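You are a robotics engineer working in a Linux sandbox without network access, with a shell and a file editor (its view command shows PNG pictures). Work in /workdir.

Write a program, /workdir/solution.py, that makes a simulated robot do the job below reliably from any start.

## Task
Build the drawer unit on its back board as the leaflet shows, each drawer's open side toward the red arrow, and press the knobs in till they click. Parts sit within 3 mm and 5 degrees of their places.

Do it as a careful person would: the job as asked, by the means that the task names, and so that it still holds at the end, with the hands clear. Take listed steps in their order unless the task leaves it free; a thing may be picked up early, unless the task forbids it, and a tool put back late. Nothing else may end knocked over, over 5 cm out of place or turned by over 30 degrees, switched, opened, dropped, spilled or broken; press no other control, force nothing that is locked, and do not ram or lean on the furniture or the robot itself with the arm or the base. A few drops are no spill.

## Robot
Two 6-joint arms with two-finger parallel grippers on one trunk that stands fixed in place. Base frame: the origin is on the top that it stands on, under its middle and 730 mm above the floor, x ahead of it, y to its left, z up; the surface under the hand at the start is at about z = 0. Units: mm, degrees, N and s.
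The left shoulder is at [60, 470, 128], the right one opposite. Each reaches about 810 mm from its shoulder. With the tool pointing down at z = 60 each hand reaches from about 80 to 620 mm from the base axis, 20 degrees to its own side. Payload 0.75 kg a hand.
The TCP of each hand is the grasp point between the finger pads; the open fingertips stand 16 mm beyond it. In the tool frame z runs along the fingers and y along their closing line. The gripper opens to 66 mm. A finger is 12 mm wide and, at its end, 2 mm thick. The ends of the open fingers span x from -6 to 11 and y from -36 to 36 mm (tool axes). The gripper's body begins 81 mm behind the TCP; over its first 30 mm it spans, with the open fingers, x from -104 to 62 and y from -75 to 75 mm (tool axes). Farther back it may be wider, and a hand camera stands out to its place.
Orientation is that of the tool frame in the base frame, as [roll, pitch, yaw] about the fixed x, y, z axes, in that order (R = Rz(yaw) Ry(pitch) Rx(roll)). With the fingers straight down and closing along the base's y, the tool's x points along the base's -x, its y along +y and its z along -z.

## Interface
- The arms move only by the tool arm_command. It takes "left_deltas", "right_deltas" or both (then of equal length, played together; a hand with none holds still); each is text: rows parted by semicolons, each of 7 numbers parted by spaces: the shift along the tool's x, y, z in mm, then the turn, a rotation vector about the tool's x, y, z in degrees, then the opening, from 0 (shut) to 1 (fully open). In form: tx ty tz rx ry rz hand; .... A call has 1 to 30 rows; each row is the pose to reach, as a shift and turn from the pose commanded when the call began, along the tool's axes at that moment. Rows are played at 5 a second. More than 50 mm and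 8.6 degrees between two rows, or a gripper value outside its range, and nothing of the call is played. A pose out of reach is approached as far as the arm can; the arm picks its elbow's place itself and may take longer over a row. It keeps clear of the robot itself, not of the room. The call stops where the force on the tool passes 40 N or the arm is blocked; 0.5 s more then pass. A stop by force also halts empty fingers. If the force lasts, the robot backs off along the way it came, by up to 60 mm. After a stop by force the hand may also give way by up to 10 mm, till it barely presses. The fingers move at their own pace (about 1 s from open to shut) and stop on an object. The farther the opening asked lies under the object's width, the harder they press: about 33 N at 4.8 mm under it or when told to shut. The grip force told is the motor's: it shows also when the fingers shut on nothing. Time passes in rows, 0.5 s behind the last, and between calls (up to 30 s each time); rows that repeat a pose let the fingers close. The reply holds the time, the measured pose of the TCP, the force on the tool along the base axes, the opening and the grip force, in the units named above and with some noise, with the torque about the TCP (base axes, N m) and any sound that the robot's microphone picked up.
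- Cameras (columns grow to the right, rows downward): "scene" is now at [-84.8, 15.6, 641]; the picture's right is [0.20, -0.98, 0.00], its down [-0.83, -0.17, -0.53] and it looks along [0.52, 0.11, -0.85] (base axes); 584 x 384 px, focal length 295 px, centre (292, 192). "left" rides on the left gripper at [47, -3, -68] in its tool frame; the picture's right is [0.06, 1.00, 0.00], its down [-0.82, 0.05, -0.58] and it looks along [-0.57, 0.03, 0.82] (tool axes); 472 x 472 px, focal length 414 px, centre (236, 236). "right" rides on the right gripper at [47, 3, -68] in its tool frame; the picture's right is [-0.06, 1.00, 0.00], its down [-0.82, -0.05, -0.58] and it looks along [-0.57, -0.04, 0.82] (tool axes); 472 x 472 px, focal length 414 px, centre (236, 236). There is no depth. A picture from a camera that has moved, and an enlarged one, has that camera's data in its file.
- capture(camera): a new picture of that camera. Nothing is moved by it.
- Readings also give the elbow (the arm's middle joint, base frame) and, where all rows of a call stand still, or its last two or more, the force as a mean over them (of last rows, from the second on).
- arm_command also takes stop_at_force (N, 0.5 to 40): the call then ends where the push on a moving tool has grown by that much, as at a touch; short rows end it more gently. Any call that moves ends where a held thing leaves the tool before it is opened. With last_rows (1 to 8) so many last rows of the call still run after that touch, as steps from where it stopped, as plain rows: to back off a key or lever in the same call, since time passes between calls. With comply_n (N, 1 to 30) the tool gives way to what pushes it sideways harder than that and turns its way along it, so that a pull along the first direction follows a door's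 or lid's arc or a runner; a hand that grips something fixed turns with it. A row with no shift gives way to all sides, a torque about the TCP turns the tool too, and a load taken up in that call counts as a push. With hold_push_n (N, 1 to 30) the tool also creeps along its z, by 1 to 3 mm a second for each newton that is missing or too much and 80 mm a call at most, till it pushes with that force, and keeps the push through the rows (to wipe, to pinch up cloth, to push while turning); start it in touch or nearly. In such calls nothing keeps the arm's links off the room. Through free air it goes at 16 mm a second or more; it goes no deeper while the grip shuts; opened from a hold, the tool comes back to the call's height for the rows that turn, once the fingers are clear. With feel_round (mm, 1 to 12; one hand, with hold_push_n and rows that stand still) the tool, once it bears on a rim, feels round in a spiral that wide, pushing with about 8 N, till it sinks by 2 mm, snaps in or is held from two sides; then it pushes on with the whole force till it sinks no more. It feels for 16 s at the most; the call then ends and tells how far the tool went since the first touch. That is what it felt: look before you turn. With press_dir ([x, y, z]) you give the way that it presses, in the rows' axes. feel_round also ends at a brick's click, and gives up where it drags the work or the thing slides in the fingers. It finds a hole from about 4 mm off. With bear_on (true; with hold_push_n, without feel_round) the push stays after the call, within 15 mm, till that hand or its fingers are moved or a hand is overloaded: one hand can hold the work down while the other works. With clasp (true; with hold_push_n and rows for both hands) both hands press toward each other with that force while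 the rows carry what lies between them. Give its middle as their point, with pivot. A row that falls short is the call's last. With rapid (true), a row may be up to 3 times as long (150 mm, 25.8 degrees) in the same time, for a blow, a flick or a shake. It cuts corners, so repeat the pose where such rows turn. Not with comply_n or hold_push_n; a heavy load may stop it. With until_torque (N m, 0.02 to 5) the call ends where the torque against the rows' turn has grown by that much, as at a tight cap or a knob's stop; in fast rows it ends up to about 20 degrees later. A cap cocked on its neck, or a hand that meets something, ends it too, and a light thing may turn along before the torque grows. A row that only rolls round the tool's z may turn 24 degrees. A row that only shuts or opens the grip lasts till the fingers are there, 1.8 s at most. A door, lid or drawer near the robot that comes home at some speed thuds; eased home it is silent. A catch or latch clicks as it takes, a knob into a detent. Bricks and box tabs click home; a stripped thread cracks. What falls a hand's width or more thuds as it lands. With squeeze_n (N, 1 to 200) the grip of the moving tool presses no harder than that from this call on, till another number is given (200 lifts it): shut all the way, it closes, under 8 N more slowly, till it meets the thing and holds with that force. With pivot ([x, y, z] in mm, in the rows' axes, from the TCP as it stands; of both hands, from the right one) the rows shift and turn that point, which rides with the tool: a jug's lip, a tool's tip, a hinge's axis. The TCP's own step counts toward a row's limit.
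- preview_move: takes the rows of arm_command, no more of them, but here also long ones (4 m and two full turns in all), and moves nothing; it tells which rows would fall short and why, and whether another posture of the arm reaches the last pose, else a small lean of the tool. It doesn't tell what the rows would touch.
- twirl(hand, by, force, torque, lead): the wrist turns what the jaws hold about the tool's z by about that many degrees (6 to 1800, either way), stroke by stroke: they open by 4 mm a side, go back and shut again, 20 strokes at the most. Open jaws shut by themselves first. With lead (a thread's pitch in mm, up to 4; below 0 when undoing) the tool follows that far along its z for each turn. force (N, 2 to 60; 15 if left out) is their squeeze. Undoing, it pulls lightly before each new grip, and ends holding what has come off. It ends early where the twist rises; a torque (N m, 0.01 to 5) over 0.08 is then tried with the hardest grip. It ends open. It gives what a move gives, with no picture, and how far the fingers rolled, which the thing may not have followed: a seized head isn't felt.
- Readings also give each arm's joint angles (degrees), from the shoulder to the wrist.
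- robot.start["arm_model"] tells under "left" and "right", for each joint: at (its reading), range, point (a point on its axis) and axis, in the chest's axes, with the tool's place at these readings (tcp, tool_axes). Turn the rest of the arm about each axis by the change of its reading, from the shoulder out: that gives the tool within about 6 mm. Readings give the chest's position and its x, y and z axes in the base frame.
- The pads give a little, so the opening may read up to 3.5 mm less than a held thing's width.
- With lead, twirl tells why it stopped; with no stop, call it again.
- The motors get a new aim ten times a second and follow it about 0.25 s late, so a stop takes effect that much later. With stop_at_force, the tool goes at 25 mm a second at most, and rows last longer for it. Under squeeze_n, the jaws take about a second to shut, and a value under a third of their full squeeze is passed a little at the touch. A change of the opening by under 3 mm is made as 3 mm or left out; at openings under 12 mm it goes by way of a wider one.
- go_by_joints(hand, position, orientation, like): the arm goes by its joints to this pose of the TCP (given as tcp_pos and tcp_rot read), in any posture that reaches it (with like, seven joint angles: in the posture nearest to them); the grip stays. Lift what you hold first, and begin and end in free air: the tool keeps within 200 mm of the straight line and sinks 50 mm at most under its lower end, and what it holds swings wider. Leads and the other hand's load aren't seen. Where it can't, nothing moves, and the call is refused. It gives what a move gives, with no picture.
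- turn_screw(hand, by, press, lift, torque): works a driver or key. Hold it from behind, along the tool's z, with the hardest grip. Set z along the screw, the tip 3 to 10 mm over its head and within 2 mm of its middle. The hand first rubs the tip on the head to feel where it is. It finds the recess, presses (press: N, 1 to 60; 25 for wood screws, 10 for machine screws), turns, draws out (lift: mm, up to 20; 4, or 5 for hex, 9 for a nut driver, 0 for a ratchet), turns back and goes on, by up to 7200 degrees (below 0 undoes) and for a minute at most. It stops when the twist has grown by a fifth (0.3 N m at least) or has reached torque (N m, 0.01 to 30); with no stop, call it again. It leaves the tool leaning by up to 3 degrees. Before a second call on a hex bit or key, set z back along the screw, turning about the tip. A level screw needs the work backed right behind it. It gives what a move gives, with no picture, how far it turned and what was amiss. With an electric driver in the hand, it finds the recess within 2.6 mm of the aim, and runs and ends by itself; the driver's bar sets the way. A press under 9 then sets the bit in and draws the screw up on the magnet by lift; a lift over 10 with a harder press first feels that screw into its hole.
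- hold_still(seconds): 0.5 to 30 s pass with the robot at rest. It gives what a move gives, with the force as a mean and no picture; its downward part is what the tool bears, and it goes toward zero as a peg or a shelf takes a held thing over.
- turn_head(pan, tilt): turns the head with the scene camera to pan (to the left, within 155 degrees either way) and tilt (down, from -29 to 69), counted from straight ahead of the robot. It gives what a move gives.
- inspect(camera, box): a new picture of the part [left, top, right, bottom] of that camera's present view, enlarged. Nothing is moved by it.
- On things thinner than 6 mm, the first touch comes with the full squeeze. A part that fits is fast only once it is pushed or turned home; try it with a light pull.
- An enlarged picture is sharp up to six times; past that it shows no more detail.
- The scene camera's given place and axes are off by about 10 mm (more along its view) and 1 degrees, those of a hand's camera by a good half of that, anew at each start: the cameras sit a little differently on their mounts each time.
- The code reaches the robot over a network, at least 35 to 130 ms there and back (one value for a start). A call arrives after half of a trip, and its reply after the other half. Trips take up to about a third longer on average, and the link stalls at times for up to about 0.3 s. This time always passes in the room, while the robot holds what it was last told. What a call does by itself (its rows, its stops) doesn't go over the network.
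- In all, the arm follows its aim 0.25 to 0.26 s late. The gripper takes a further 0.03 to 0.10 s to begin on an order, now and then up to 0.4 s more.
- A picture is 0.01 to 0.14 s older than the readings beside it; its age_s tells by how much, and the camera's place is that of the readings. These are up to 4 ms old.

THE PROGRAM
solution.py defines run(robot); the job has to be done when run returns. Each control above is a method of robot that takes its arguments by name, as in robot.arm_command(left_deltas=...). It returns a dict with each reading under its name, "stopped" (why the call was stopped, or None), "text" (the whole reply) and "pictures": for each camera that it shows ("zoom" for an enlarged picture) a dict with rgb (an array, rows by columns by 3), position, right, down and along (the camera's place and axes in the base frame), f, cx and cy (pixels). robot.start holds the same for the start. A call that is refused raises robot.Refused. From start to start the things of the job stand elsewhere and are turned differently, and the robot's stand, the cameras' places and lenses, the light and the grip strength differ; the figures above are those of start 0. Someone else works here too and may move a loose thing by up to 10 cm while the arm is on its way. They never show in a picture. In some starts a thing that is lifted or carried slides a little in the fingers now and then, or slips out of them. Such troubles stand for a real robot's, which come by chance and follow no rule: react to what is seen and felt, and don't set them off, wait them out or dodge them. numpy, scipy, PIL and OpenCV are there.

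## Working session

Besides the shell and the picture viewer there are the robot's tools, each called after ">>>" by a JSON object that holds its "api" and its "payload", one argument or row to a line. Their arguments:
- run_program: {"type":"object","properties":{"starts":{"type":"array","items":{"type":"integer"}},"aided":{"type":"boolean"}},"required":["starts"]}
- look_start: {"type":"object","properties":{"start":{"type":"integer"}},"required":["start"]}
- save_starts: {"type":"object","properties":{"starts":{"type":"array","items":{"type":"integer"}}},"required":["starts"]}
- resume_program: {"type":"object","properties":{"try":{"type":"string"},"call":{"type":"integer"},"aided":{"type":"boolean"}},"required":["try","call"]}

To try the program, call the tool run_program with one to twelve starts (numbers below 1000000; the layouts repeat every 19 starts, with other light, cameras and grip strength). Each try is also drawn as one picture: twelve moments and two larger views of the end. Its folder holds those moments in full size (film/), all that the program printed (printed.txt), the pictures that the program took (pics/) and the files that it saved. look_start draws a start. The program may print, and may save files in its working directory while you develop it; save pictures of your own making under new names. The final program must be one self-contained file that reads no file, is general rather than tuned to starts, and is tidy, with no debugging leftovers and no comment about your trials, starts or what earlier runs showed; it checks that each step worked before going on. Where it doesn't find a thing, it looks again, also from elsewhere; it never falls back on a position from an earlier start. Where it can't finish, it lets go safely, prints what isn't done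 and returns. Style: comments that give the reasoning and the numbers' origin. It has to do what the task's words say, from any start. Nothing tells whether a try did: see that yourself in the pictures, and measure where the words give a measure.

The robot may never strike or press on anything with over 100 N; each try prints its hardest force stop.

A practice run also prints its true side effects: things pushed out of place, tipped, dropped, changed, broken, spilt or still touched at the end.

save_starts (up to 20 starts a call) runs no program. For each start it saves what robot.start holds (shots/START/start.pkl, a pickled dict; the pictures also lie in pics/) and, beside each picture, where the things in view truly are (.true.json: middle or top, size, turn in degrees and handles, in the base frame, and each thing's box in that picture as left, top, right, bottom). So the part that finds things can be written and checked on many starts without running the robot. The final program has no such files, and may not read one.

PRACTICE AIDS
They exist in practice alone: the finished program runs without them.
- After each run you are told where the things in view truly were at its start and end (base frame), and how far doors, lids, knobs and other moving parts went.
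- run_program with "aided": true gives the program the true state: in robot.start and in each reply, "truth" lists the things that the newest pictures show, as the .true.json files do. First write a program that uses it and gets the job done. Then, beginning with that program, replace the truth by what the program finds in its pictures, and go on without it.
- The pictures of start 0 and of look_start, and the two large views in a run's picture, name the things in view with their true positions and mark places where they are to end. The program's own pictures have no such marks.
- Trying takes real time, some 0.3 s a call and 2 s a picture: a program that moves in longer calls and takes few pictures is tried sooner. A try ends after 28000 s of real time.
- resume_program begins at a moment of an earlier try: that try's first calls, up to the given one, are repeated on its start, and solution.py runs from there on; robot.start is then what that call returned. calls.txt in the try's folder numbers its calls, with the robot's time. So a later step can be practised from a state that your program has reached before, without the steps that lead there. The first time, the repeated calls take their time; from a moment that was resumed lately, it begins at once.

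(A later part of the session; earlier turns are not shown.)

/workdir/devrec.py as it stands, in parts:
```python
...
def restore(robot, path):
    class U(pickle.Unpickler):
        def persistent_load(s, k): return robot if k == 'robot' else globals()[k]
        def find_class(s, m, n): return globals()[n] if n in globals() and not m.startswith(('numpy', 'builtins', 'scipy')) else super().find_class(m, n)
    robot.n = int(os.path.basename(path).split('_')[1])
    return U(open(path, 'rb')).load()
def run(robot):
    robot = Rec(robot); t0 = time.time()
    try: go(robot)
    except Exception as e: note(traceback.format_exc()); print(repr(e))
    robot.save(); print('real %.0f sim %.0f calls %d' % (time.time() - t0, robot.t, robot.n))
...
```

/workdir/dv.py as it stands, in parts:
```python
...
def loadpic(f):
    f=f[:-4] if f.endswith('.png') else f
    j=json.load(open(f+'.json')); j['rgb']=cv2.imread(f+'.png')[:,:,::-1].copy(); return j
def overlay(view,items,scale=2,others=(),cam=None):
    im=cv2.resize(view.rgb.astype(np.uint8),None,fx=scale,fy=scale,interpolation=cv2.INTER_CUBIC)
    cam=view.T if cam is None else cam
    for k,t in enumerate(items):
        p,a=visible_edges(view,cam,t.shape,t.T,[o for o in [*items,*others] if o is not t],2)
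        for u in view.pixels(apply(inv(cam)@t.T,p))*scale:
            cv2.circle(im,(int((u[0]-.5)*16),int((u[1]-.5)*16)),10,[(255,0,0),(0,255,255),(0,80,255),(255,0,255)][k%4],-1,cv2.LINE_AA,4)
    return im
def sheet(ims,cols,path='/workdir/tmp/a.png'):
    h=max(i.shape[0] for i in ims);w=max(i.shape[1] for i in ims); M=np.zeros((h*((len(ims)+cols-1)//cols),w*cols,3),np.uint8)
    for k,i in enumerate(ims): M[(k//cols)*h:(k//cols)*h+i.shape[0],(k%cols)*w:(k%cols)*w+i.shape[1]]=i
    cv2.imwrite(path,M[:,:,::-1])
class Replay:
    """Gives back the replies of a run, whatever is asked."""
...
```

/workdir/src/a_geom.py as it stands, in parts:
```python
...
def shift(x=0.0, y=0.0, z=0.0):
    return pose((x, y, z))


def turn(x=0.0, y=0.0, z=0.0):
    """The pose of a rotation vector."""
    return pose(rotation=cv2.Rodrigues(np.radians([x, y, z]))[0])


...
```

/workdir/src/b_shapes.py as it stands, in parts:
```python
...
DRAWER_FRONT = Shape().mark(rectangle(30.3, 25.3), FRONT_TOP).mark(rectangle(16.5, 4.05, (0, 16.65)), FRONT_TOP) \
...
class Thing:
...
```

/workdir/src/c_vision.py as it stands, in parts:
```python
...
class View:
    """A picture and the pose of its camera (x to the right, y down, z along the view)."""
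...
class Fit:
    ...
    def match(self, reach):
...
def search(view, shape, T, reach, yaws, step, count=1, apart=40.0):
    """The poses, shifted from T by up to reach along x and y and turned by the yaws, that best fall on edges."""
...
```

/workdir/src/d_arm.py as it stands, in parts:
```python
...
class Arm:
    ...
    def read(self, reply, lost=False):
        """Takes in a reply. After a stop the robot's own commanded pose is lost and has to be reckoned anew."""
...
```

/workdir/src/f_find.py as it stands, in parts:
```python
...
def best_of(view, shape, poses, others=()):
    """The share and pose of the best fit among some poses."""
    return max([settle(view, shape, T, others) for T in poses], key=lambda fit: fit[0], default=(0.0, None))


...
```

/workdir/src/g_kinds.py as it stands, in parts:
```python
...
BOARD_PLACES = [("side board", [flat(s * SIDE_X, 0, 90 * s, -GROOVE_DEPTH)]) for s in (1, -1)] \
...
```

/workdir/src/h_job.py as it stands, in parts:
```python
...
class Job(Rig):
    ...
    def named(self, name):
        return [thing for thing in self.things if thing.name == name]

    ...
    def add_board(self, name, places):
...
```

```bash
cd /workdir && cat runs/015_start0/notes.txt | cut -c1-220; cat runs/015_start2/notes.txt | cut -c1-220 | tail -32
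```

```text
back board 0.97 [226.4  122.28] -15.81 [  7.93   0.98 -13.31   0.09  -0.5    0.43]
rack 0.95 [320.08 369.8 ] -0.30
leaflet 0.78 [498.22 174.43] 0.74
tray 0.96 [ 315.76 -390.36] -0.31
strip 0.73 [ 321.73 -230.3 ] -0.33
drawers [(array([ 288., -184.]), -87, 1.13), (array([ 158., -150.]), -120, 0.38), (array([143., -40.]), -102, nan)]
  fingers 0.99 [ 1.81 -5.76 -2.06 -0.   -0.12 -0.07]
  calibration [0. 0. 0.] [0. 0. 0. 0. 0. 0.] [0. 0. 0. 0. 0. 0.] 0.06
  sight right 0.67 846 [-4.31 15.34  9.42  0.2   0.87  0.45]
  calibration [-11.59  -9.08  -0.56] [ 0. -0.  0. -0.  0. -0.] [ 0.48 -0.14  0.29 -0.98 -0.26  0.16] 0.07
  fingers 0.97 [ 2.01 -5.78 -2.06 -0.01 -0.23 -0.08]
  calibration [-11.49  -9.18  -0.55] [ 0. -0.  0. -0.  0. -0.] [ 0.48 -0.14  0.29 -0.94 -0.26  0.13] 0.31
  sight right 0.83 1565 [-0.22  0.64  0.72 -0.01  0.11  0.15]
  calibration [-12.44  -8.07  -0.69] [-0.  0.  0. -0. -0.  0.] [ 0.11 -0.13  0.26 -0.93 -0.35 -0.42] 0.46
  sight right 0.92 822 [ 1.23  0.65 -0.02 -0.16 -0.27 -0.22]
  calibration [-12.21 -10.2   -0.62] [ 0. -0. -0.  0. -0. -0.] [ 0.36 -0.05  0.21 -0.88 -0.53 -0.05] 0.79
  sight right 0.87 683 [ 1.7   0.03 -0.62  0.17 -0.21 -0.06]
  calibration [-11.91 -11.44  -0.58] [ 0. -0.  0. -0. -0. -0.] [ 0.5   0.04  0.14 -0.87 -0.58  0.13] 1.77
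  fingers 0.98 [-2.9  -7.11  3.21 -0.51 -0.16 -0.02]
  calibration [-11.91 -11.44  -0.58] [ 0. -0.  0. -0.  0.  0.] [ 0.5   0.04  0.14 -0.87 -0.58  0.13] 1.77
  sight left 0.85 1001 [ 1.64 -0.42 -1.47  1.02  2.39 -2.95]
  calibration [-11.92 -11.37  -0.58] [ 0.95 -0.12  0.11  0.16 -1.   -2.85] [ 0.49  0.03  0.14 -0.87 -0.58  0.12] 1.80
  fingers 0.96 [-2.93 -7.26  3.23 -0.63 -0.12  0.01]
  calibration [-11.77 -11.36  -0.6 ] [ 0.97 -0.11  0.1   0.18 -0.93 -2.81] [ 0.51  0.03  0.14 -0.87 -0.58  0.12] 1.80
  sight left 0.84 1082 [ 1.34 -1.22 -0.85  0.01  0.29  0.21]
  calibration [-15.35 -12.41  -0.16] [ 0.1   0.33 -0.37  0.12 -1.13 -4.04] [ 0.14  0.11  0.06 -0.86 -0.58  0.18] 1.48
  sight left 0.89 1404 [-0.45  0.16  0.02 -0.15  0.14  0.09]
  calibration [-15.44 -12.27  -0.15] [ 0.12  0.42 -0.44  0.06 -1.08 -3.98] [ 0.11  0.1   0.08 -0.86 -0.58  0.16] 1.55
  sight left 0.95 1375 [ 2.26  0.45 -0.16 -0.02 -0.02  0.01]
  calibration [-14.61 -13.4   -0.24] [ 0.19  0.07 -0.07  0.07 -1.1  -3.82] [ 0.33  0.26 -0.09 -0.86 -0.58  0.29] 1.42
checkpoint ready after call 26 t 55.20
take side board 7.20 [ -4.5   0.  -75.    0.    0.    0. ] t 55.20
  measure side board [167] [169] [ 0.17  0.2   0.17  0.01  0.03 -0.3   0.7   0.04 -0.05  0.  ]
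  at grip [-1.89 -0.74  1.05  0.18 -0.02  0.04]
  width 11.20
insert side board 0.00 [71  6  0]
  measure unit [ 46 999 122 189] [  47 1036  136  211] [ 0.01  0.04  0.01  0.22 -1.18 -0.01  0.03  0.01 -0.   -0.15 -0.27  0.74 -0.78 -0.15 -0.07]
  off [ -2.95  -2.34  24.77 -11.14   3.45   0.5 ]
  played [ 2.65  1.79  0.31  0.54 -0.37  0.36] [-0.5  4.4 11.7]
  measure unit [ 51 998 156 163] [  51 1058  168  172] [-4.32  2.84  0.34 -0.24  0.05  0.66 -0.   -0.    0.02  0.15 -0.05 -0.22 -0.41  0.52 -0.04]
  off [ 0.07 -0.28  0.01  0.84  0.06  0.03]
checkpoint b0 after call 41 t 84.80
take side board 0.00 [ -4.5   0.  -75.    0.    0.    0. ] t 84.80
  measure side board [169] [171] [ 0.48  0.17  0.17  0.01  0.08 -0.24  0.43  0.03 -0.07  0.  ]
  at grip [ 0.47 -0.22  0.72  0.1   0.03  0.11]
  width 11.20
insert side board 0.00 [71  6  0]
  measure unit [ 43 395 146 149] [ 43 436 163 155] [-0.12 -0.01  0.01  0.55 -0.02 -0.67  0.11  0.01  0.13  0.07 -0.24  0.31 -0.65 -0.12 -0.14]
  off [ -6.32  -4.87  25.93 -11.7    4.24   0.38]
  played [ 2.73  0.92  0.8   0.07 -0.48  0.06] [ 1.1 -2.8 14.7]
  measure unit [ 47 733 151  48] [ 47 773 162  48] [ 0.53 -1.87  0.57  0.89  0.17 -0.73 -0.04  0.01 -0.02 -0.15  0.1   0.03 -0.65  0.46 -0.31]
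  off [-1.09  1.21  1.37  0.7   0.01 -0.16]
  played [-0.98  1.47  1.7   0.24  0.05 -0.07] [-2.9 10.3  8. ]
  measure unit [ 45 740 154  13] [ 45 786 162  13] [-0.01 -0.03 -0.    0.1   0.23 -0.01 -0.    0.02  0.03 -0.1  -0.02  0.04  0.12 -0.03  0.06]
  off [-0.39  1.    1.33  0.02  0.05 -0.16]
  played [ 0.43  1.    1.37 -0.07  0.01  0.27] [ 1.5 -2.  19. ]
  measure unit [ 44 731 150  15] [ 44 777 161  15] [-0.53 -0.76  0.23  0.09 -0.16  0.09  0.04  0.04 -0.01 -0.05  0.02 -0.1   0.12 -0.03  0.07]
  off [-0.43  0.86  1.52 -0.28  0.07 -0.03]
  played [-0.67  1.06  1.3   0.09  0.05  0.26] [ 0.7  0.5 18.6]
  measure unit [ 46 727 153  11] [ 46 783 162  11] [-0.31 -0.51  0.18 -0.19  0.04  0.01 -0.    0.02  0.05 -0.01 -0.01 -0.06  0.01  0.    0.04]
  off [-0.68  0.81  1.33  0.03  0.06 -0.07]
  played [-0.92  1.04  1.34 -0.02  0.05  0.17] [-1.3 -0.2 16.2]
  measure unit [ 46 737 152  13] [ 46 793 162  13] [-0.25 -0.31  0.14 -0.01  0.08 -0.08 -0.02  0.02 -0.11  0.04 -0.05 -0.05  0.03 -0.02  0.07]
  off [-0.94  0.6   1.54 -0.1   0.07  0.03]
Traceback (most recent call last):
  File "solution.py", line 1403, in run
    try: go(robot)
         ~~^^^^^^^
  File "solution.py", line 1411, in go
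    job.add_board(name,places); checkpoint(robot,'b%d'%k,job)
    ~~~~~~~~~~~~~^^^^^^^^^^^^^
  File "solution.py", line 1317, in add_board
    self.insert(arm, kind, places)
    ~~~~~~~~~~~^^^^^^^^^^^^^^^^^^^
  File "solution.py", line 1278, in insert
    self.lower(arm, kind, place, corner)
    ~~~~~~~~~~^^^^^^^^^^^^^^^^^^^^^^^^^^
  File "solution.py", line 1306, in lower
    raise Trouble("the %s sticks" % arm.held.name)
<run_path>.Trouble: the side board sticks

  played [ 2.11  2.25 -0.15  0.36  0.03  0.42] [ 3.  -2.9 14.3]
  measure unit [ 64 974 175  37] [  71 1034  218   50] [-0.26  0.63  0.33 -0.29 -0.15 -0.04 -0.02  0.01  0.19  0.67 -0.18 -1.03 -0.59  0.2  -0.19]
  off [ 0.85 -0.34  1.17 -0.21 -0.22  0.09]
  played [ 0.77  1.68  0.96  0.11  0.04 -0.22] [-5.4 16.6 -0.7]
  measure unit [ 63 999 170  32] [  70 1051  216   46] [-0.02 -0.03 -0.01 -0.27  0.01  0.08  0.03  0.01 -0.01  0.01 -0.05 -0.01 -0.21  0.42 -0.14]
  off [ 0.5  -0.24  1.12 -0.06 -0.4  -0.  ]
  played [-1.36 -0.97  1.15 -0.32  0.14  0.03] [ 2.7 -7.  10.3]
  measure unit [ 31 974 195  29] [  34 1023  234   39] [ 3.38 -1.32 -0.15  0.08  0.54  0.28  0.03  0.03 -0.02 -0.02 -0.14 -0.03 -0.46  0.49  0.21]
  off [ 0.38 -0.43  0.91 -0.74 -0.46 -0.  ]
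  played [-1.02 -1.3   0.97 -0.37  0.01 -0.19] [-3.4  7.8  4.3]
  measure unit [  69 1010  181   55] [  74 1064  218   57] [ 2.34 -1.72 -0.27 -0.14 -0.23 -0.31  0.02 -0.02  0.08 -0.12  0.02  0.12 -0.04  0.28  0.19]
  off [ 0.77 -0.07  1.07 -0.31 -0.27 -0.15]
  played [-0.64 -1.02  1.   -0.3   0.04 -0.05] [ 0.2 -1.7  8.4]
  measure unit [  74 1035  166   40] [  78 1088  212   57] [ 2.46 -2.15  0.13  0.01 -0.3   0.5  -0.05  0.04 -0.02 -0.12 -0.    0.04 -0.07  0.38  0.08]
  off [ 1.01 -0.17  0.97 -0.4  -0.45 -0.17]
Traceback (most recent call last):
  File "solution.py", line 1403, in run
    try: go(robot)
         ~~^^^^^^^
  File "solution.py", line 1411, in go
    job.add_board(name,places); checkpoint(robot,'b%d'%k,job)
    ~~~~~~~~~~~~~^^^^^^^^^^^^^
  File "solution.py", line 1317, in add_board
    self.insert(arm, kind, places)
    ~~~~~~~~~~~^^^^^^^^^^^^^^^^^^^
  File "solution.py", line 1278, in insert
    self.lower(arm, kind, place, corner)
    ~~~~~~~~~~^^^^^^^^^^^^^^^^^^^^^^^^^^
  File "solution.py", line 1306, in lower
    raise Trouble("the %s sticks" % arm.held.name)
<run_path>.Trouble: the side board sticks
```

View /workdir/runs/015_start12/film.png

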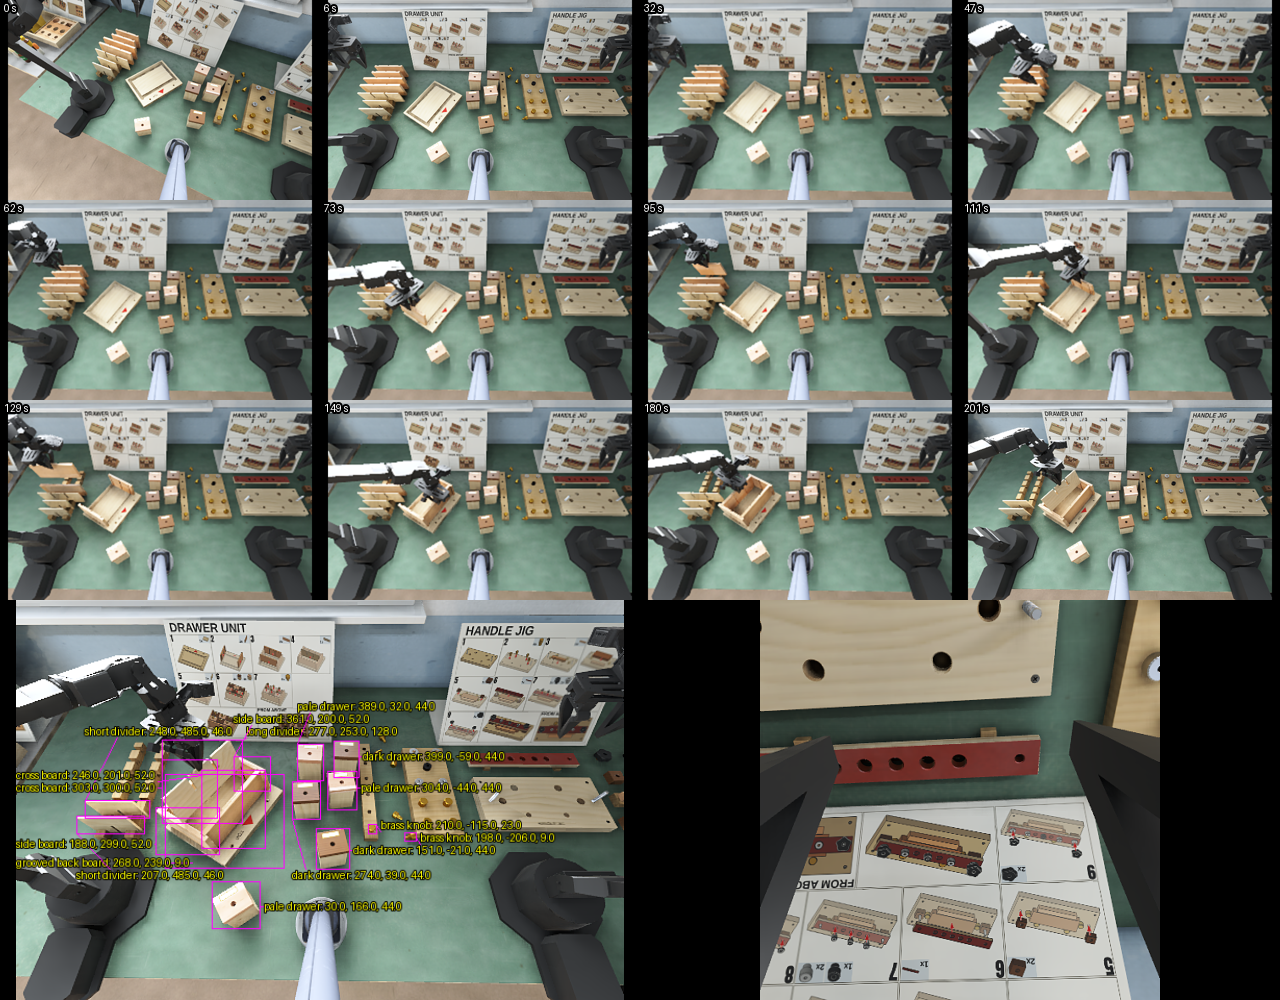

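```bash
cd /workdir && sed -n '/checkpoint b1/,/Traceback/p' runs/015_start12/notes.txt | cut -c1-200;  sed -n '/checkpoint ready/,/Traceback/p' runs/015_start15/notes.txt | cut -c1-200; grep -h drawers runs/015_*/notes.txt
```

```text
checkpoint b1 after call 61 t 116.00
take cross board 7.20 [ -4.5   0.  -75.    0.    0.    0. ] t 116.00
  measure cross board [185] [196] [-1.42 -0.06  0.37 -0.07 -0.23  0.09  0.38  0.01 -0.04 -0.01]
  at grip [ 1.38  1.33  1.82  0.1  -0.15  0.07]
  width 11.50
insert cross board 0.00 [96.5  6.   0. ]
  measure unit [222 860 132 291] [271 910 176 297] [ 0.01  0.03 -0.02  0.    0.3  -0.91  0.01  0.15  0.01 -2.4   0.19  1.49  0.22  0.19 -0.11]
  off [  2.17  -4.69 101.05 -12.17   3.46   0.47]
  played [-1.27 -0.85 74.05 -0.05  0.43  0.51] [ 6.3 -7.8  2.9]
  measure unit [266 929 135 267] [ 338 1023  174  281] [ 0.06 -0.1   0.05 -0.03  0.46  1.   -0.1   0.02 -0.08  0.5  -0.03 -0.2  -0.17 -1.9   0.43]
  off [ 0.78  0.04 73.26  0.25 -1.43  0.04]
  played [-0.5  -0.64  0.65 -0.08  0.52 -0.06] [ 0.8 -0.2  4.5]
  measure unit [159 788 136  86] [171 861 173 114] [-0.14  0.01 -0.02 -0.63  0.73 -0.25 -0.04 -0.08 -0.08  0.1  -0.05 -0.2   0.07 -0.22 -0.13]
  off [ 0.36  0.07  0.61 -0.1   0.23  0.18]
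  played [ 1.02 -0.35  0.45 -0.03 -0.04  0.16] [ 5.8 -6.5 12.6]
  measure unit [163 810 136  81] [169 894 171 106] [-0.    0.02  0.01  0.02 -0.09  0.12 -0.01 -0.03 -0.02  0.06 -0.03 -0.09 -0.05  0.04 -0.05]
  off [ 0.68 -0.29  0.16 -0.    0.03  0.24]
checkpoint b2 after call 82 t 150.50
take cross board 0.00 [   4.5    0.   -75.    -0.    -0.  -180. ] t 150.50
  measure cross board [185] [187] [ 0.02  0.07 -0.02 -0.2  -0.    0.1   0.58 -0.01  0.01 -0.03]
  at grip [ 1.07 -0.    1.29 -0.28  0.14 -0.25]
  width 11.50
insert cross board 0.00 [96.5  6.   0. ]
  measure unit [  30 1123  134  253] [  31 1237  182  270] [ 0.01 -0.07  0.07  0.26  0.61 -0.38  0.04  0.13 -0.06  1.47  0.08  1.46 -0.02 -0.56  0.14]
  off [ -1.07  -5.7  101.08 -11.97   3.31   0.15]
  played [ 0.95  0.15 72.29  0.05 -0.55 -0.04] [ 0.7 -2.1  4.5]
  measure unit [  87 1027  148  331] [  97 1241  184  349] [ 0.11  0.01 -0.   -0.44  0.26 -0.53  0.06  0.06 -0.01 -0.03 -0.05  0.14 -0.07  1.45 -0.05]
  off [ 2.48 -0.3  72.5   0.03 -2.11 -0.01]
  played [ 0.79  0.56  1.39 -0.31 -0.58 -0.08] [1.4 0.5 6.5]
  measure unit [  51 1100  155  199] [  73 1167  180  205] [-0.07 -0.06  0.02 -0.77  0.71  0.16 -0.16  0.01  0.03  0.2   0.05 -0.19  0.18 -0.38 -0.02]
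  off [ 0.13 -0.06  1.04 -0.25 -0.25 -0.11]
  played [-0.01  0.26  0.32  0.1  -0.17 -0.13] [ 4.7 -3.5 12.1]
  measure unit [  59 1152  154  160] [  69 1238  181  171] [ 0.01  0.04  0.    0.03  0.01 -0.02  0.01  0.04 -0.07  0.07  0.01 -0.09 -0.11 -0.32 -0.13]
  off [-0.36 -0.02  0.19 -0.01  0.12  0.01]
checkpoint b3 after call 103 t 185.70
take long divider 0.00 [ -4.5   0.  -67.    0.    0.    0. ] t 185.70
  measure long divider [121] [194] [-0.8  -0.16  0.38  0.05 -0.13  0.22 -0.3   0.   -0.04  0.01]
  at grip [ 0.09 -0.01  3.4   0.31 -0.09 -0.05]
  width 5.10
insert long divider 0.00 [96.5  3.   0. ]
  measure unit [455 870  78 130] [ 494 1076  201  383] [ 0.01  0.02 -0.01 -0.31  0.79 -1.02  0.15 -0.02 -0.06 -1.49  0.42  0.97  0.05  1.48 -0.36]
Traceback (most recent call last):
checkpoint ready after call 26 t 55.50
take side board 38.21 [   7.21    0.    -73.98   15.69   -0.   -179.32] t 55.50
  measure side board [171] [172] [ 2.52  0.24  0.21  0.11 -0.46  0.34  0.28 -0.05 -0.13  0.01]
  at grip [-0.5   1.06  1.21 -0.39 -0.02  0.07]
  width 11.20
insert side board 20.74 [71  6  0]
  measure unit [  0 886 124  31] [ 34 942 153  58] [ 0.02  0.01  0.01 -0.79  1.01  0.36 -0.05 -0.02 -0.04 -2.4   0.29 -0.1  -0.23 -0.1  -0.2 ]
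  off [ -8.23  -6.66  27.05 -12.02   4.43   0.88]
  played [ 3.21  1.29 -1.27  0.02 -0.23  0.36] [  9.3 -21.9  19.1]
  measure unit [ 31 777 101   3] [  39 1068  129    9] [-3.28  0.72  0.71 -0.56 -2.19 -0.5   0.12 -0.07 -0.04 -0.56 -0.15  0.54  0.27 -0.64 -0.22]
  off [-0.09 -0.21 -0.98  0.35  0.37  0.05]
checkpoint b0 after call 42 t 92.70
take side board 0.00 [ -4.5   0.  -75.    0.    0.    0. ] t 92.70
  measure side board [145] [146] [ 0.92  0.19 -0.13  0.13  0.15 -0.26  0.45  0.02  0.07  0.02]
  at grip [ 0.48 -0.52  1.48  0.35  0.21 -0.02]
  width 11.20
insert side board 0.00 [71  6  0]
  measure unit [  38 1025  135   26] [  38 1173  144   42] [-0.26  0.04  0.01 -1.53 -0.65 -0.11  0.03 -0.08  0.03  0.79 -0.28  0.21 -0.25 -0.04 -0.02]
  off [ -3.39  -5.24  27.31 -12.07   3.72   0.59]
  played [ 4.23 -0.26 -0.07 -0.11 -0.61  0.09] [-4.2  0.4 14. ]
  measure unit [  19 1171  125   65] [  24 1297  146   82] [-0.11 -1.79  0.68  0.06 -0.1  -0.06 -0.02 -0.    0.08 -0.08  0.35 -0.    0.14  0.69 -0.61]
  off [ 0.2   0.74  0.33 -0.28  0.12 -0.  ]
checkpoint b1 after call 57 t 119.80
take cross board 16.48 [   1.65    0.    -75.54  -15.69    0.   -179.32] t 119.80
  measure cross board [165] [167] [ 2.34 -0.    0.09 -0.01 -0.34 -0.01  0.2  -0.01 -0.17 -0.  ]
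  at grip [-0.1  -0.29  0.5  -0.07 -0.06  0.03]
  width 11.20
insert cross board 2.93 [96.5  6.   0. ]
  measure unit [ 114 1245  164  300] [ 118 1488  189  303] [ 0.34  0.03 -0.03 -0.24 -0.76 -0.57  0.   -0.09  0.01 -2.25  0.07  0.59  0.07  0.   -0.15]
  off [ -4.58  -2.97 104.47 -11.78   3.23   0.34]
  played [ 2.03  1.   69.8   0.64 -0.73 -0.15] [-10.9  12.1  -3.4]
  measure unit [ 162 1016  164  378] [ 177 1383  184  388] [-0.33 -0.06  0.01  0.6   0.18  0.47  0.04  0.04  0.02 -0.62 -0.08  0.2  -0.42  2.2   0.53]
  off [ 4.28  0.16 69.51  0.14 -2.92 -0.66]
  played [ 0.9  -0.25  0.18  0.32 -0.17 -0.16] [ 3.8 -3.4  6. ]
  measure unit [ 172 1349  166  228] [ 196 1511  188  229] [ 0.15  0.05  0.04 -0.27  0.02  0.11 -0.   -0.03  0.15 -0.09  0.01  0.19  0.04 -0.18 -0.25]
  off [ 0.37  0.2   0.14  0.43  0.06 -0.03]
checkpoint b2 after call 77 t 162.10
take cross board 2.47 [ -4.5   0.  -75.    0.    0.    0. ] t 162.10
  measure cross board [175] [175] [ 0.45  0.05 -0.09  0.1   0.07 -0.07  0.76  0.    0.06  0.02]
  at grip [-0.45 -0.3   1.05  0.3  -0.02  0.11]
  width 11.20
insert cross board 2.38 [-96.5   6.    0. ]
  measure unit [139 990 159 381] [ 171 1124  176  399] [-0.13 -0.02  0.01  0.16 -0.78 -0.29  0.02 -0.05  0.14  0.5  -0.07  0.62 -0.66 -0.27 -0.13]
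  off [  0.97  -5.72 102.38 -11.54  -3.15  -0.04]
  played [-2.8   0.04 63.47 -0.56  1.56  0.04] [ 4.2 -6.9  3.2]
  measure unit [123 811 145 306] [ 150 1073  186  326] [ 0.07  0.   -0.03 -0.6   0.08 -0.01  0.17  0.06 -0.1  -0.52  0.12  0.33  0.43  2.77 -0.12]
  off [-5.05 -0.68 63.96 -1.12  4.35  0.29]
  played [ 0.66  0.69 11.02 -0.09 -0.67 -0.11] [ 2.8 -3.2 21.5]
  measure unit [ 12 471 152 244] [ 64 908 196 260] [ 0.27  0.08  0.02  0.3   0.33  0.87  0.25  0.27  0.2  -0.7   0.25 -0.1   1.05  2.65  0.15]
Traceback (most recent call last):
drawers [(array([ 288., -184.]), -87, 1.13), (array([ 158., -150.]), -120, 0.38), (array([143., -40.]), -102, nan)]
drawers []
drawers [(array([ 443., -256.]), 160, 0.41), (array([ 443., -144.]), -59, 0.85), (array([ 354., -255.]), -76, 1.09), (array([ 182., -246.]), -77, 0.38), (array([121., -74.]), -68, 0.9), (array([ 303., -170.]), -97, 0.44)]
drawers [(array([ 200., -161.]), -77, 0.34), (array([109., -76.]), 32, 0.88), (array([ 322., -205.]), -84, 1.13)]
```

```bash
cd /workdir && ls runs/015_start15/pics | grep png | tail -8; ls runs/015_start12/pics | grep png | tail -4; python3 -c "
from dv import *
fs=sorted(glob.glob('runs/015_start15/pics/*.png'))[-4:]+sorted(glob.glob('runs/015_start12/pics/*.png'))[-2:]
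ims=[cv2.imread(f)[:,:,::-1] for f in fs]; print([i.shape for i in ims])
ims=[cv2.resize(i,None,fx=560/max(i.shape),fy=560/max(i.shape),interpolation=cv2.INTER_AREA) for i in ims]
sheet([ims[0],ims[2],ims[4],ims[1],ims[3],ims[5]],3)"
```

```text
095_zoom.png
100_left.png
108_left.png
109_zoom.png
111_left.png
112_zoom.png
115_left.png
116_zoom.png
123_zoom.png
127_left.png
135_left.png
136_zoom.png
[(472, 472, 3), (384, 584, 3), (472, 472, 3), (384, 584, 3), (472, 472, 3), (384, 584, 3)]
```

View /workdir/tmp/a.png

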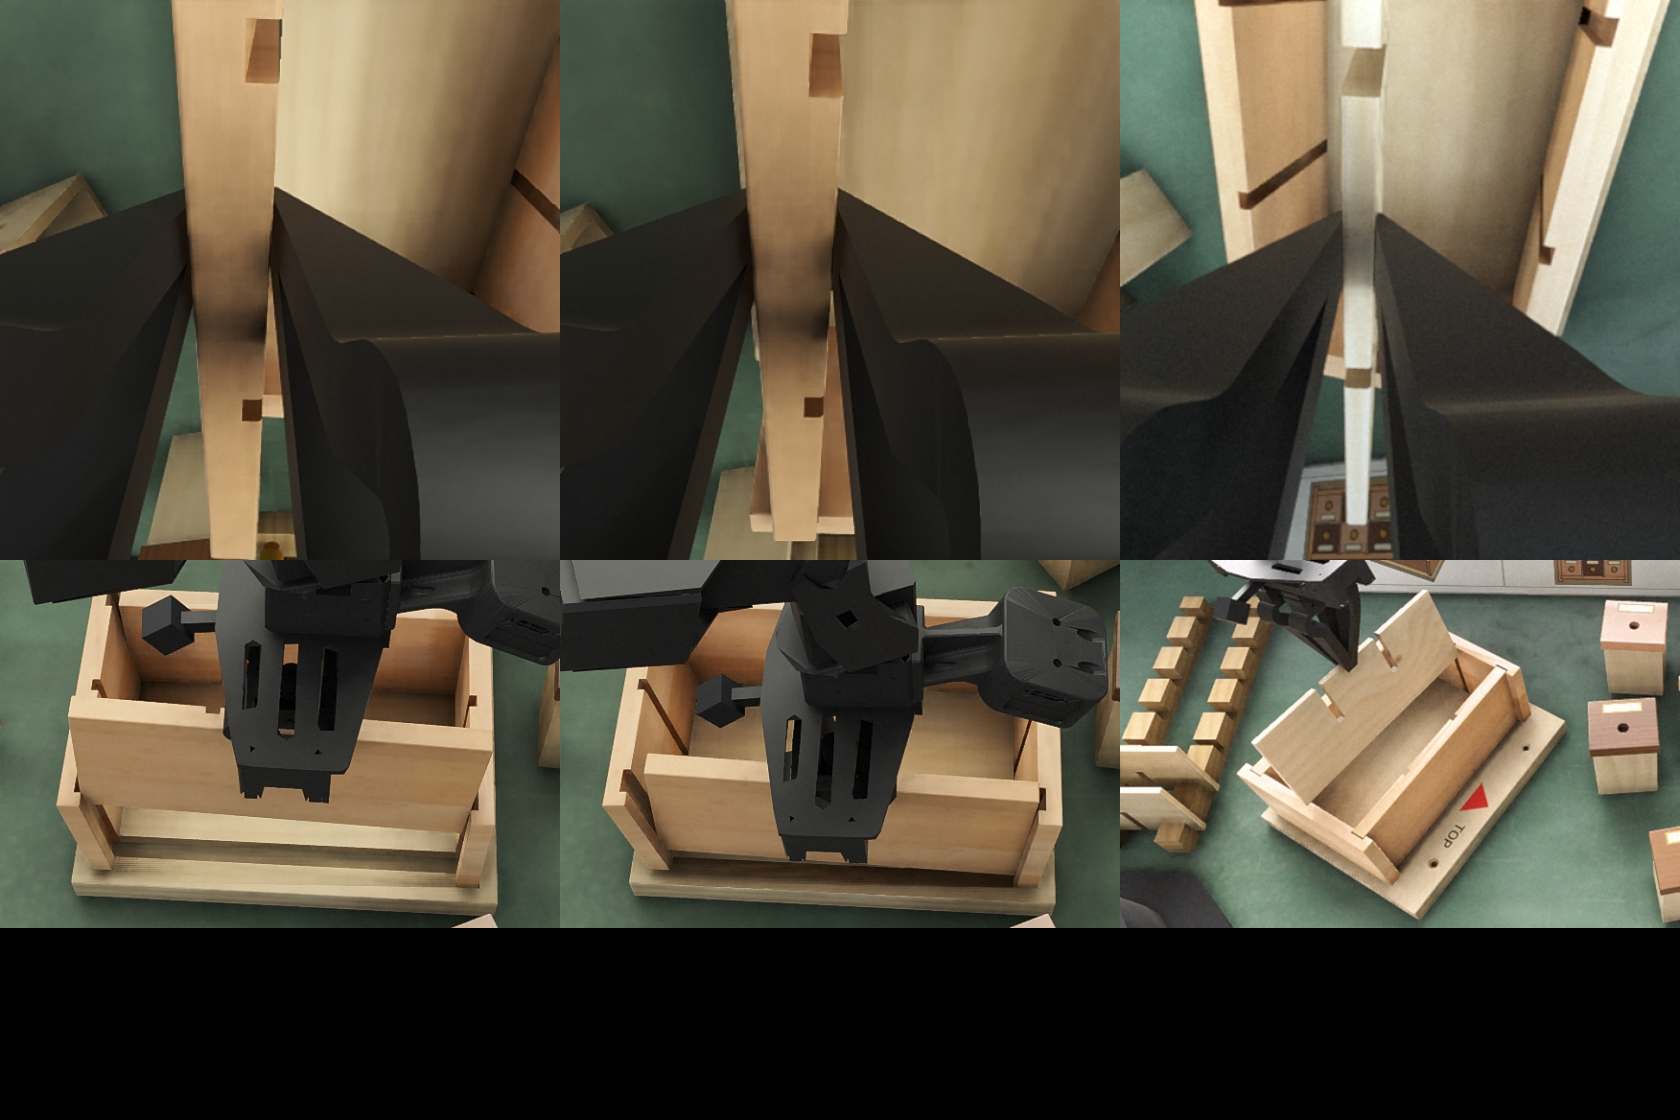

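```bash
cd /workdir && cat > ck.py <<'EOF'
from dv import *
_n=note
exec(open('/workdir/devrec.py').read().split("def run(robot)")[0])
note=_n
def load(run,name):
    f=[f for f in glob.glob(run+'/ck_*_%s.pkl'%name)][0]
    r=Replay(run); r.t=0
    job=restore(r,f); r.k=[i for i,c in enumerate(r.log) if c[0]>r.n][0] if r.log[-1][0]>r.n else len(r.log)
    r.p=sum(c[1] in('capture','inspect') for c in r.log[:r.k])
    return job
EOF
cat > t.py <<'EOF'
from ck import *
job=load('runs/015_start12','b3')
views=[]
hv,sv=job.hand_view,job.scene_view
job.hand_view=lambda a:(views.append(hv(a)),views[-1])[1]
job.scene_view=lambda *a,**k:(views.append(sv(*a,**k)),views[-1])[1]
ld=job.named('long divider')[0]
try: job.add_board(*BOARD_PLACES[4])
except Trouble as e: print(e)
a=job.left
sheet([overlay(views[0],[ld],1.6),overlay(views[1],[a.load,job.unit],1.6),overlay(views[2],[a.load],2.5)[:755,200:1000]],3)
EOF
python3 t.py
```

```text
take long divider 0.00 [ -4.5   0.  -67.    0.    0.    0. ] t 0
  measure long divider [121] [194] [-0.8  -0.16  0.38  0.05 -0.13  0.22 -0.3   0.   -0.04  0.01]
  at grip [ 0.09 -0.01  3.4   0.31 -0.09 -0.05]
  width 5.10
insert long divider 0.00 [96.5  3.   0. ]
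  measure unit [455 870  78 130] [ 494 1076  201  383] [ 0.01  0.02 -0.01 -0.31  0.79 -1.02  0.15 -0.02 -0.06 -1.49  0.42  0.97  0.05  1.48 -0.36]
the unit or the held part isn't where it should be
```

View /workdir/tmp/a.png

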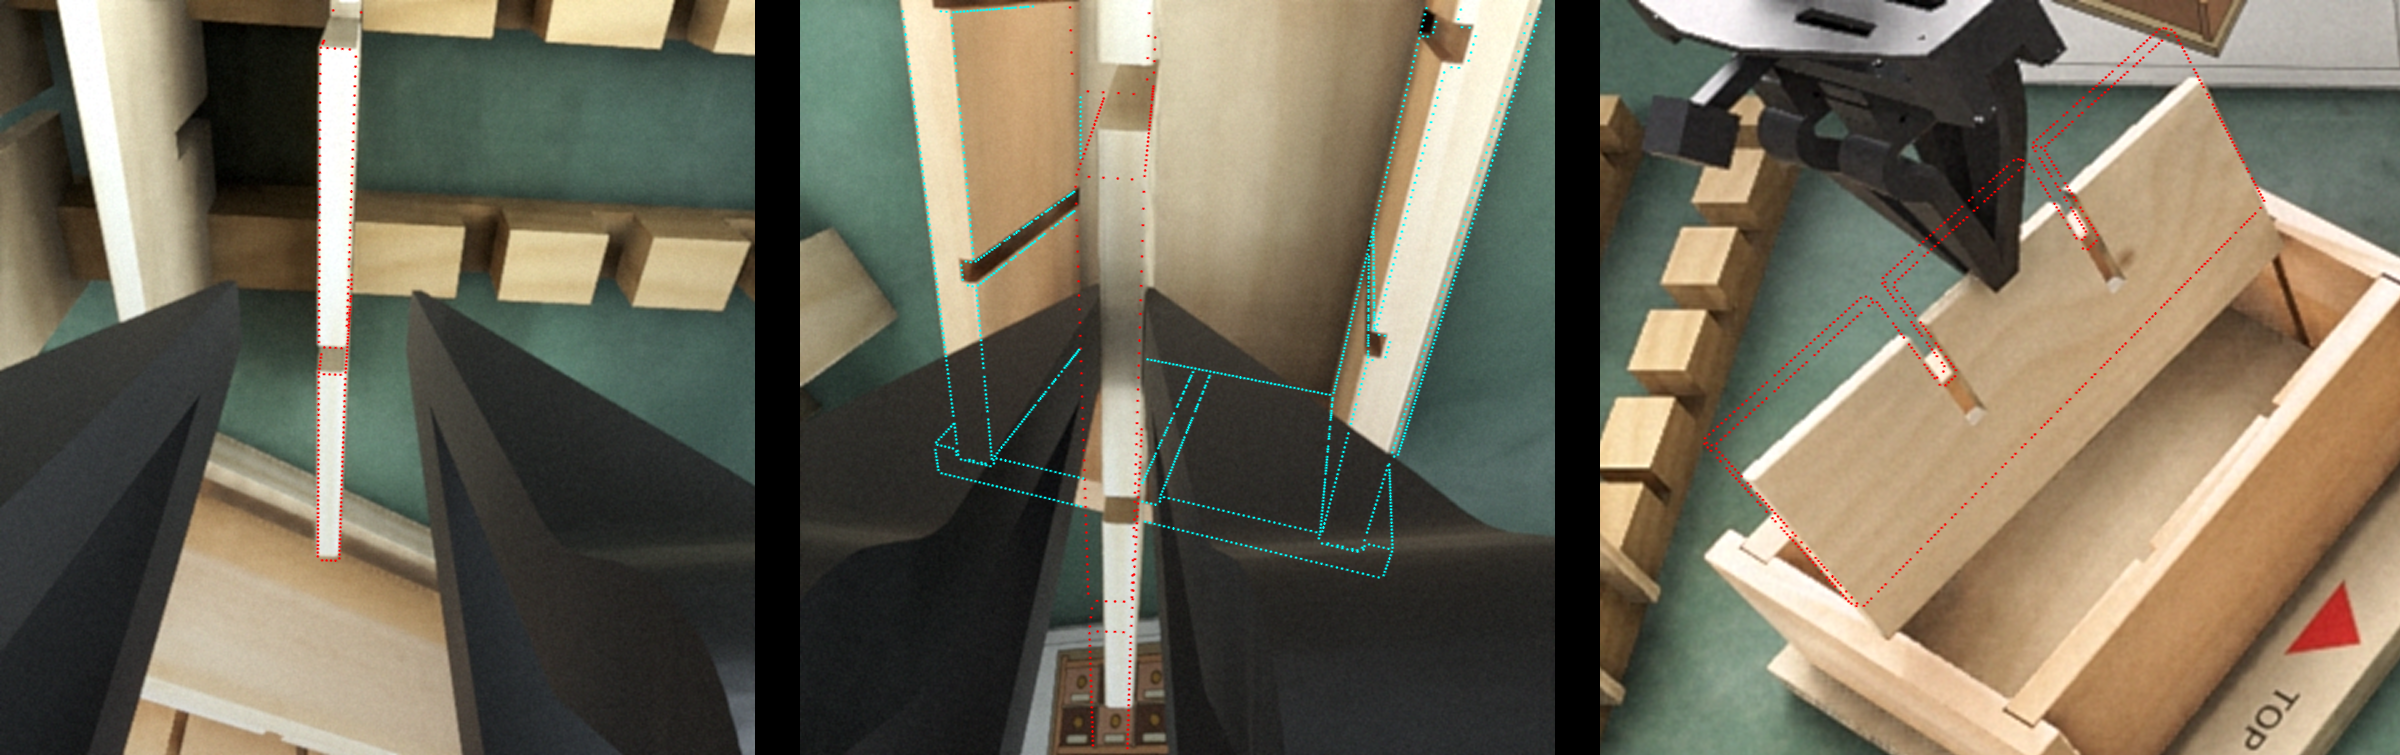

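```bash
cd /workdir && python3 -c "
import pickle
log=pickle.load(open('runs/015_start12/calls.pkl','rb'))
for n,name,k,r in log[103:]:
    print(n,name,r.get('t'),r.get('left_tcp_pos'),r.get('left_contact_force'),r.get('left_grip_width'),r.get('left_finger_force'),r.get('stopped'))
print(log[108][3]['text'])
import re
for s in (0,2,12,15):
  for n,name,k,r in pickle.load(open('runs/015_start%d/calls.pkl'%s,'rb')):
    for l in r['text'].split('\n'):
      if not re.match(r'(left_|right_|t:|chest|head|picture)',l) and name=='arm_command': print(s,n,l[:200])
" | head -70; ls runs/015_start12/film
```

```text
104 arm_command 189.4 [289.1, 483.6, 135.4] [2.3, 0.9, 2.0] 24.3 0.0 None
105 capture None None None None None None
106 arm_command 192.0 [288.4, 484.2, 72.1] [3.4, 0.2, -1.3] 24.3 0.0 None
107 arm_command 193.8 [289.0, 484.1, 72.0] [-1.7, 0.0, 0.5] 5.1 28.9 None
108 arm_command 195.0 [288.2, 484.9, 92.7] [1.4, -0.8, -10.1] 5.1 28.3 None
109 arm_command 196.2 [287.4, 485.2, 173.0] [1.0, 1.2, -9.1] 5.1 28.7 None
110 arm_command 199.1 [288.5, 265.7, 172.2] [-9.6, 6.9, -4.7] 5.1 29.1 None
111 arm_command 200.7 [289.5, 264.2, 171.8] [-0.5, -0.9, -3.4] 5.1 28.6 None
112 capture None None None None None None
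113 inspect None None None None None None
t: 196.2
left_tcp_pos: [287.4, 485.2, 173.0]
left_tcp_rot: [-178.7, -1.8, 91.0]
left_contact_force: [1.0, 1.2, -9.1]
left_torque: [-0.04, -0.18, -0.01]
left_grip_width: 5.1
left_finger_force: 28.7
left_joint angles: [-2.2, -23.1, 0.0, 123.6, -1.9, 80.8, -91.0]
left_elbow: [-2.9, 468.0, 426.8]
right_tcp_pos: [299.6, -467.7, 261.9]
right_tcp_rot: [179.5, -0.1, 179.6]
right_contact_force: [0.5, -0.4, -0.3]
right_torque: [-0.02, 0.02, 0.03]
right_grip_width: 65.9
right_finger_force: 0.0
right_joint angles: [0.1, -22.2, 0.0, 105.8, 0.5, 96.5, 0.4]
right_elbow: [1.9, -470.1, 428.2]
left joints allow a turn about the tool's z of: [80.0, -260.0]
chest position: [-0.1, -0.0, 128.1]
chest axes: [[1.0, 0.0, 0.0], [0.0, 1.0, 0.0], [0.0, 0.0, 1.0]]
head pan, tilt: [0.0, 57.9]
0 2 right joints allow a turn about the tool's z of: [170.0, -170.0]
0 3 left joints allow a turn about the tool's z of: [170.0, -170.0]
0 10 right joints allow a turn about the tool's z of: [170.0, -170.0]
0 12 right joints allow a turn about the tool's z of: [240.0, -100.0]
0 14 right joints allow a turn about the tool's z of: [100.0, -240.0]
0 16 right joints allow a turn about the tool's z of: [170.0, -170.0]
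0 18 right joints allow a turn about the tool's z of: [170.0, -170.0]
0 19 left joints allow a turn about the tool's z of: [170.0, -170.0]
0 21 left joints allow a turn about the tool's z of: [250.0, -100.0]
0 23 left joints allow a turn about the tool's z of: [100.0, -240.0]
0 25 left joints allow a turn about the tool's z of: [180.0, -170.0]
0 27 left joints allow a turn about the tool's z of: [100.0, -240.0]
0 29 left joints allow a turn about the tool's z of: [100.0, -240.0]
0 30 left joints allow a turn about the tool's z of: [100.0, -240.0]
0 31 left joints allow a turn about the tool's z of: [100.0, -240.0]
0 32 left joints allow a turn about the tool's z of: [100.0, -240.0]
0 33 left joints allow a turn about the tool's z of: [310.0, -40.0]
0 34 left joints allow a turn about the tool's z of: [310.0, -40.0]
0 37 left joints allow a turn about the tool's z of: [300.0, -40.0]
0 40 left joints allow a turn about the tool's z of: [300.0, -40.0]
0 41 left joints allow a turn about the tool's z of: [300.0, -40.0]
0 42 left joints allow a turn about the tool's z of: [180.0, -160.0]
0 43 left joints allow a turn about the tool's z of: [100.0, -240.0]
0 45 left joints allow a turn about the tool's z of: [100.0, -240.0]
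0 46 left joints allow a turn about the tool's z of: [100.0, -240.0]
0 47 left joints allow a turn about the tool's z of: [100.0, -240.0]
0 48 left joints allow a turn about the tool's z of: [100.0, -240.0]
0 49 left joints allow a turn about the tool's z of: [140.0, -200.0]
0 50 left joints allow a turn about the tool's z of: [140.0, -210.0]
0 53 left joints allow a turn about the tool's z of: [140.0, -200.0]
0 56 left joints allow a turn about the tool's z of: [140.0, -200.0]
0 59 left joints allow a turn about the tool's z of: [140.0, -200.0]
0 62 left joints allow a turn about the tool's z of: [150.0, -200.0]
0 65 left joints allow a turn about the tool's z of: [150.0, -200.0]
2 2 right joints allow a turn about the tool's z of: [170.0, -170.0]
2 3 left joints allow a turn about the tool's z of: [170.0, -170.0]
2 10 right joints allow a turn about the tool's z of: [170.0, -170.0]
2 12 right joints allow a turn about the tool's z of: [240.0, -100.0]
2 14 right joints allow a turn about the tool's z of: [90.0, -250.0]
00_0s.png
01_6s.png
02_32s.png
03_47s.png
04_62s.png
05_73s.png
06_95s.png
07_111s.png
08_129s.png
09_149s.png
10_180s.png
11_201s.pngException ignored on flushing sys.stdout:
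BrokenPipeError: [Errno 32] Broken pipe
```

```bash
cd /workdir && cat > t.py <<'EOF'
from ck import *
ims=[]
for s in (0,2,12,15):
    run='runs/015_start%d'%s
    job=load(run,'ready')
    f=[f for f in sorted(glob.glob(run+'/pics/*_zoom.png'))][4]
    v=View(loadpic(f),job.scene.T); print(f,v.f,v.size)
    others=[t for t in job.things if t.name!='drawer']
    t=time.time()
    c=search(v, DRAWER_FRONT, shift(300,-50), (300,330), np.arange(0, 360, 12), 4, count=14)
    print(time.time()-t,[(T[:2,3].round().tolist(),round(best_of(v, DRAWER_FRONT, [T, T @ turn(z=180)])[0],2)) for T in c])
    ims.append(overlay(v,[Thing('',DRAWER_FRONT,T) for T in c],1.5))
sheet(ims,2)
EOF
python3 t.py
```

```text
runs/015_start0/pics/010_zoom.png 560.4 [584 384]
0.8733932971954346 [([288.0, -184.0], np.float64(1.0)), ([412.0, -68.0], np.float64(0.89)), ([156.0, -148.0], np.float64(1.0)), ([260.0, -40.0], np.float64(0.97)), ([144.0, -40.0], np.float64(1.0)), ([420.0, 28.0], np.float64(1.0)), ([440.0, 76.0], np.float64(0.57)), ([492.0, 80.0], np.float64(0.55)), ([276.0, 156.0], np.float64(0.5)), ([468.0, 252.0], np.float64(0.56)), ([248.0, -188.0], np.float64(0.43)), ([108.0, 84.0], np.float64(0.41)), ([364.0, 24.0], np.float64(0.36)), ([140.0, 192.0], np.float64(0.52))]
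runs/015_start2/pics/010_zoom.png 544.2 [584 384]
0.8466484546661377 [([200.0, -160.0], np.float64(1.0)), ([108.0, -76.0], np.float64(1.0)), ([320.0, -204.0], np.float64(1.0)), ([304.0, -112.0], np.float64(0.99)), ([408.0, 4.0], np.float64(0.94)), ([408.0, -96.0], np.float64(0.89)), ([264.0, 24.0], np.float64(0.46)), ([452.0, 84.0], np.float64(0.8)), ([304.0, 252.0], np.float64(0.59)), ([260.0, 152.0], np.float64(0.54)), ([260.0, 112.0], np.float64(0.44)), ([352.0, 4.0], np.float64(0.47)), ([468.0, -92.0], np.float64(0.64)), ([264.0, 64.0], np.float64(0.47))]
runs/015_start12/pics/010_zoom.png 549.1 [584 384]
0.847724199295044 [([288.0, 28.0], np.float64(1.0)), ([320.0, -52.0], np.float64(0.94)), ([404.0, 20.0], np.float64(1.0)), ([164.0, -28.0], np.float64(0.85)), ([416.0, -68.0], np.float64(0.95)), ([464.0, 60.0], np.float64(0.66)), ([364.0, -68.0], np.float64(0.59)), ([220.0, 148.0], np.float64(0.44)), ([156.0, 188.0], np.float64(0.5)), ([260.0, 124.0], np.float64(0.42)), ([496.0, 248.0], np.float64(0.54)), ([508.0, 52.0], np.float64(0.67)), ([348.0, 20.0], np.float64(0.52)), ([276.0, -52.0], np.float64(0.44))]
runs/015_start15/pics/010_zoom.png 553.4 [584 384]
0.8415017127990723 [([444.0, -256.0], np.float64(0.98)), ([444.0, -144.0], np.float64(1.0)), ([352.0, -256.0], np.float64(1.0)), ([180.0, -244.0], np.float64(0.95)), ([120.0, -72.0], np.float64(1.0)), ([300.0, -168.0], np.float64(0.99)), ([332.0, 200.0], np.float64(0.64)), ([284.0, 240.0], np.float64(0.52)), ([304.0, -44.0], np.float64(0.47)), ([332.0, 244.0], np.float64(0.63)), ([452.0, 232.0], np.float64(0.54)), ([308.0, 12.0], np.float64(0.47)), ([412.0, 232.0], np.float64(0.47)), ([312.0, 64.0], np.float64(0.56))]
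```

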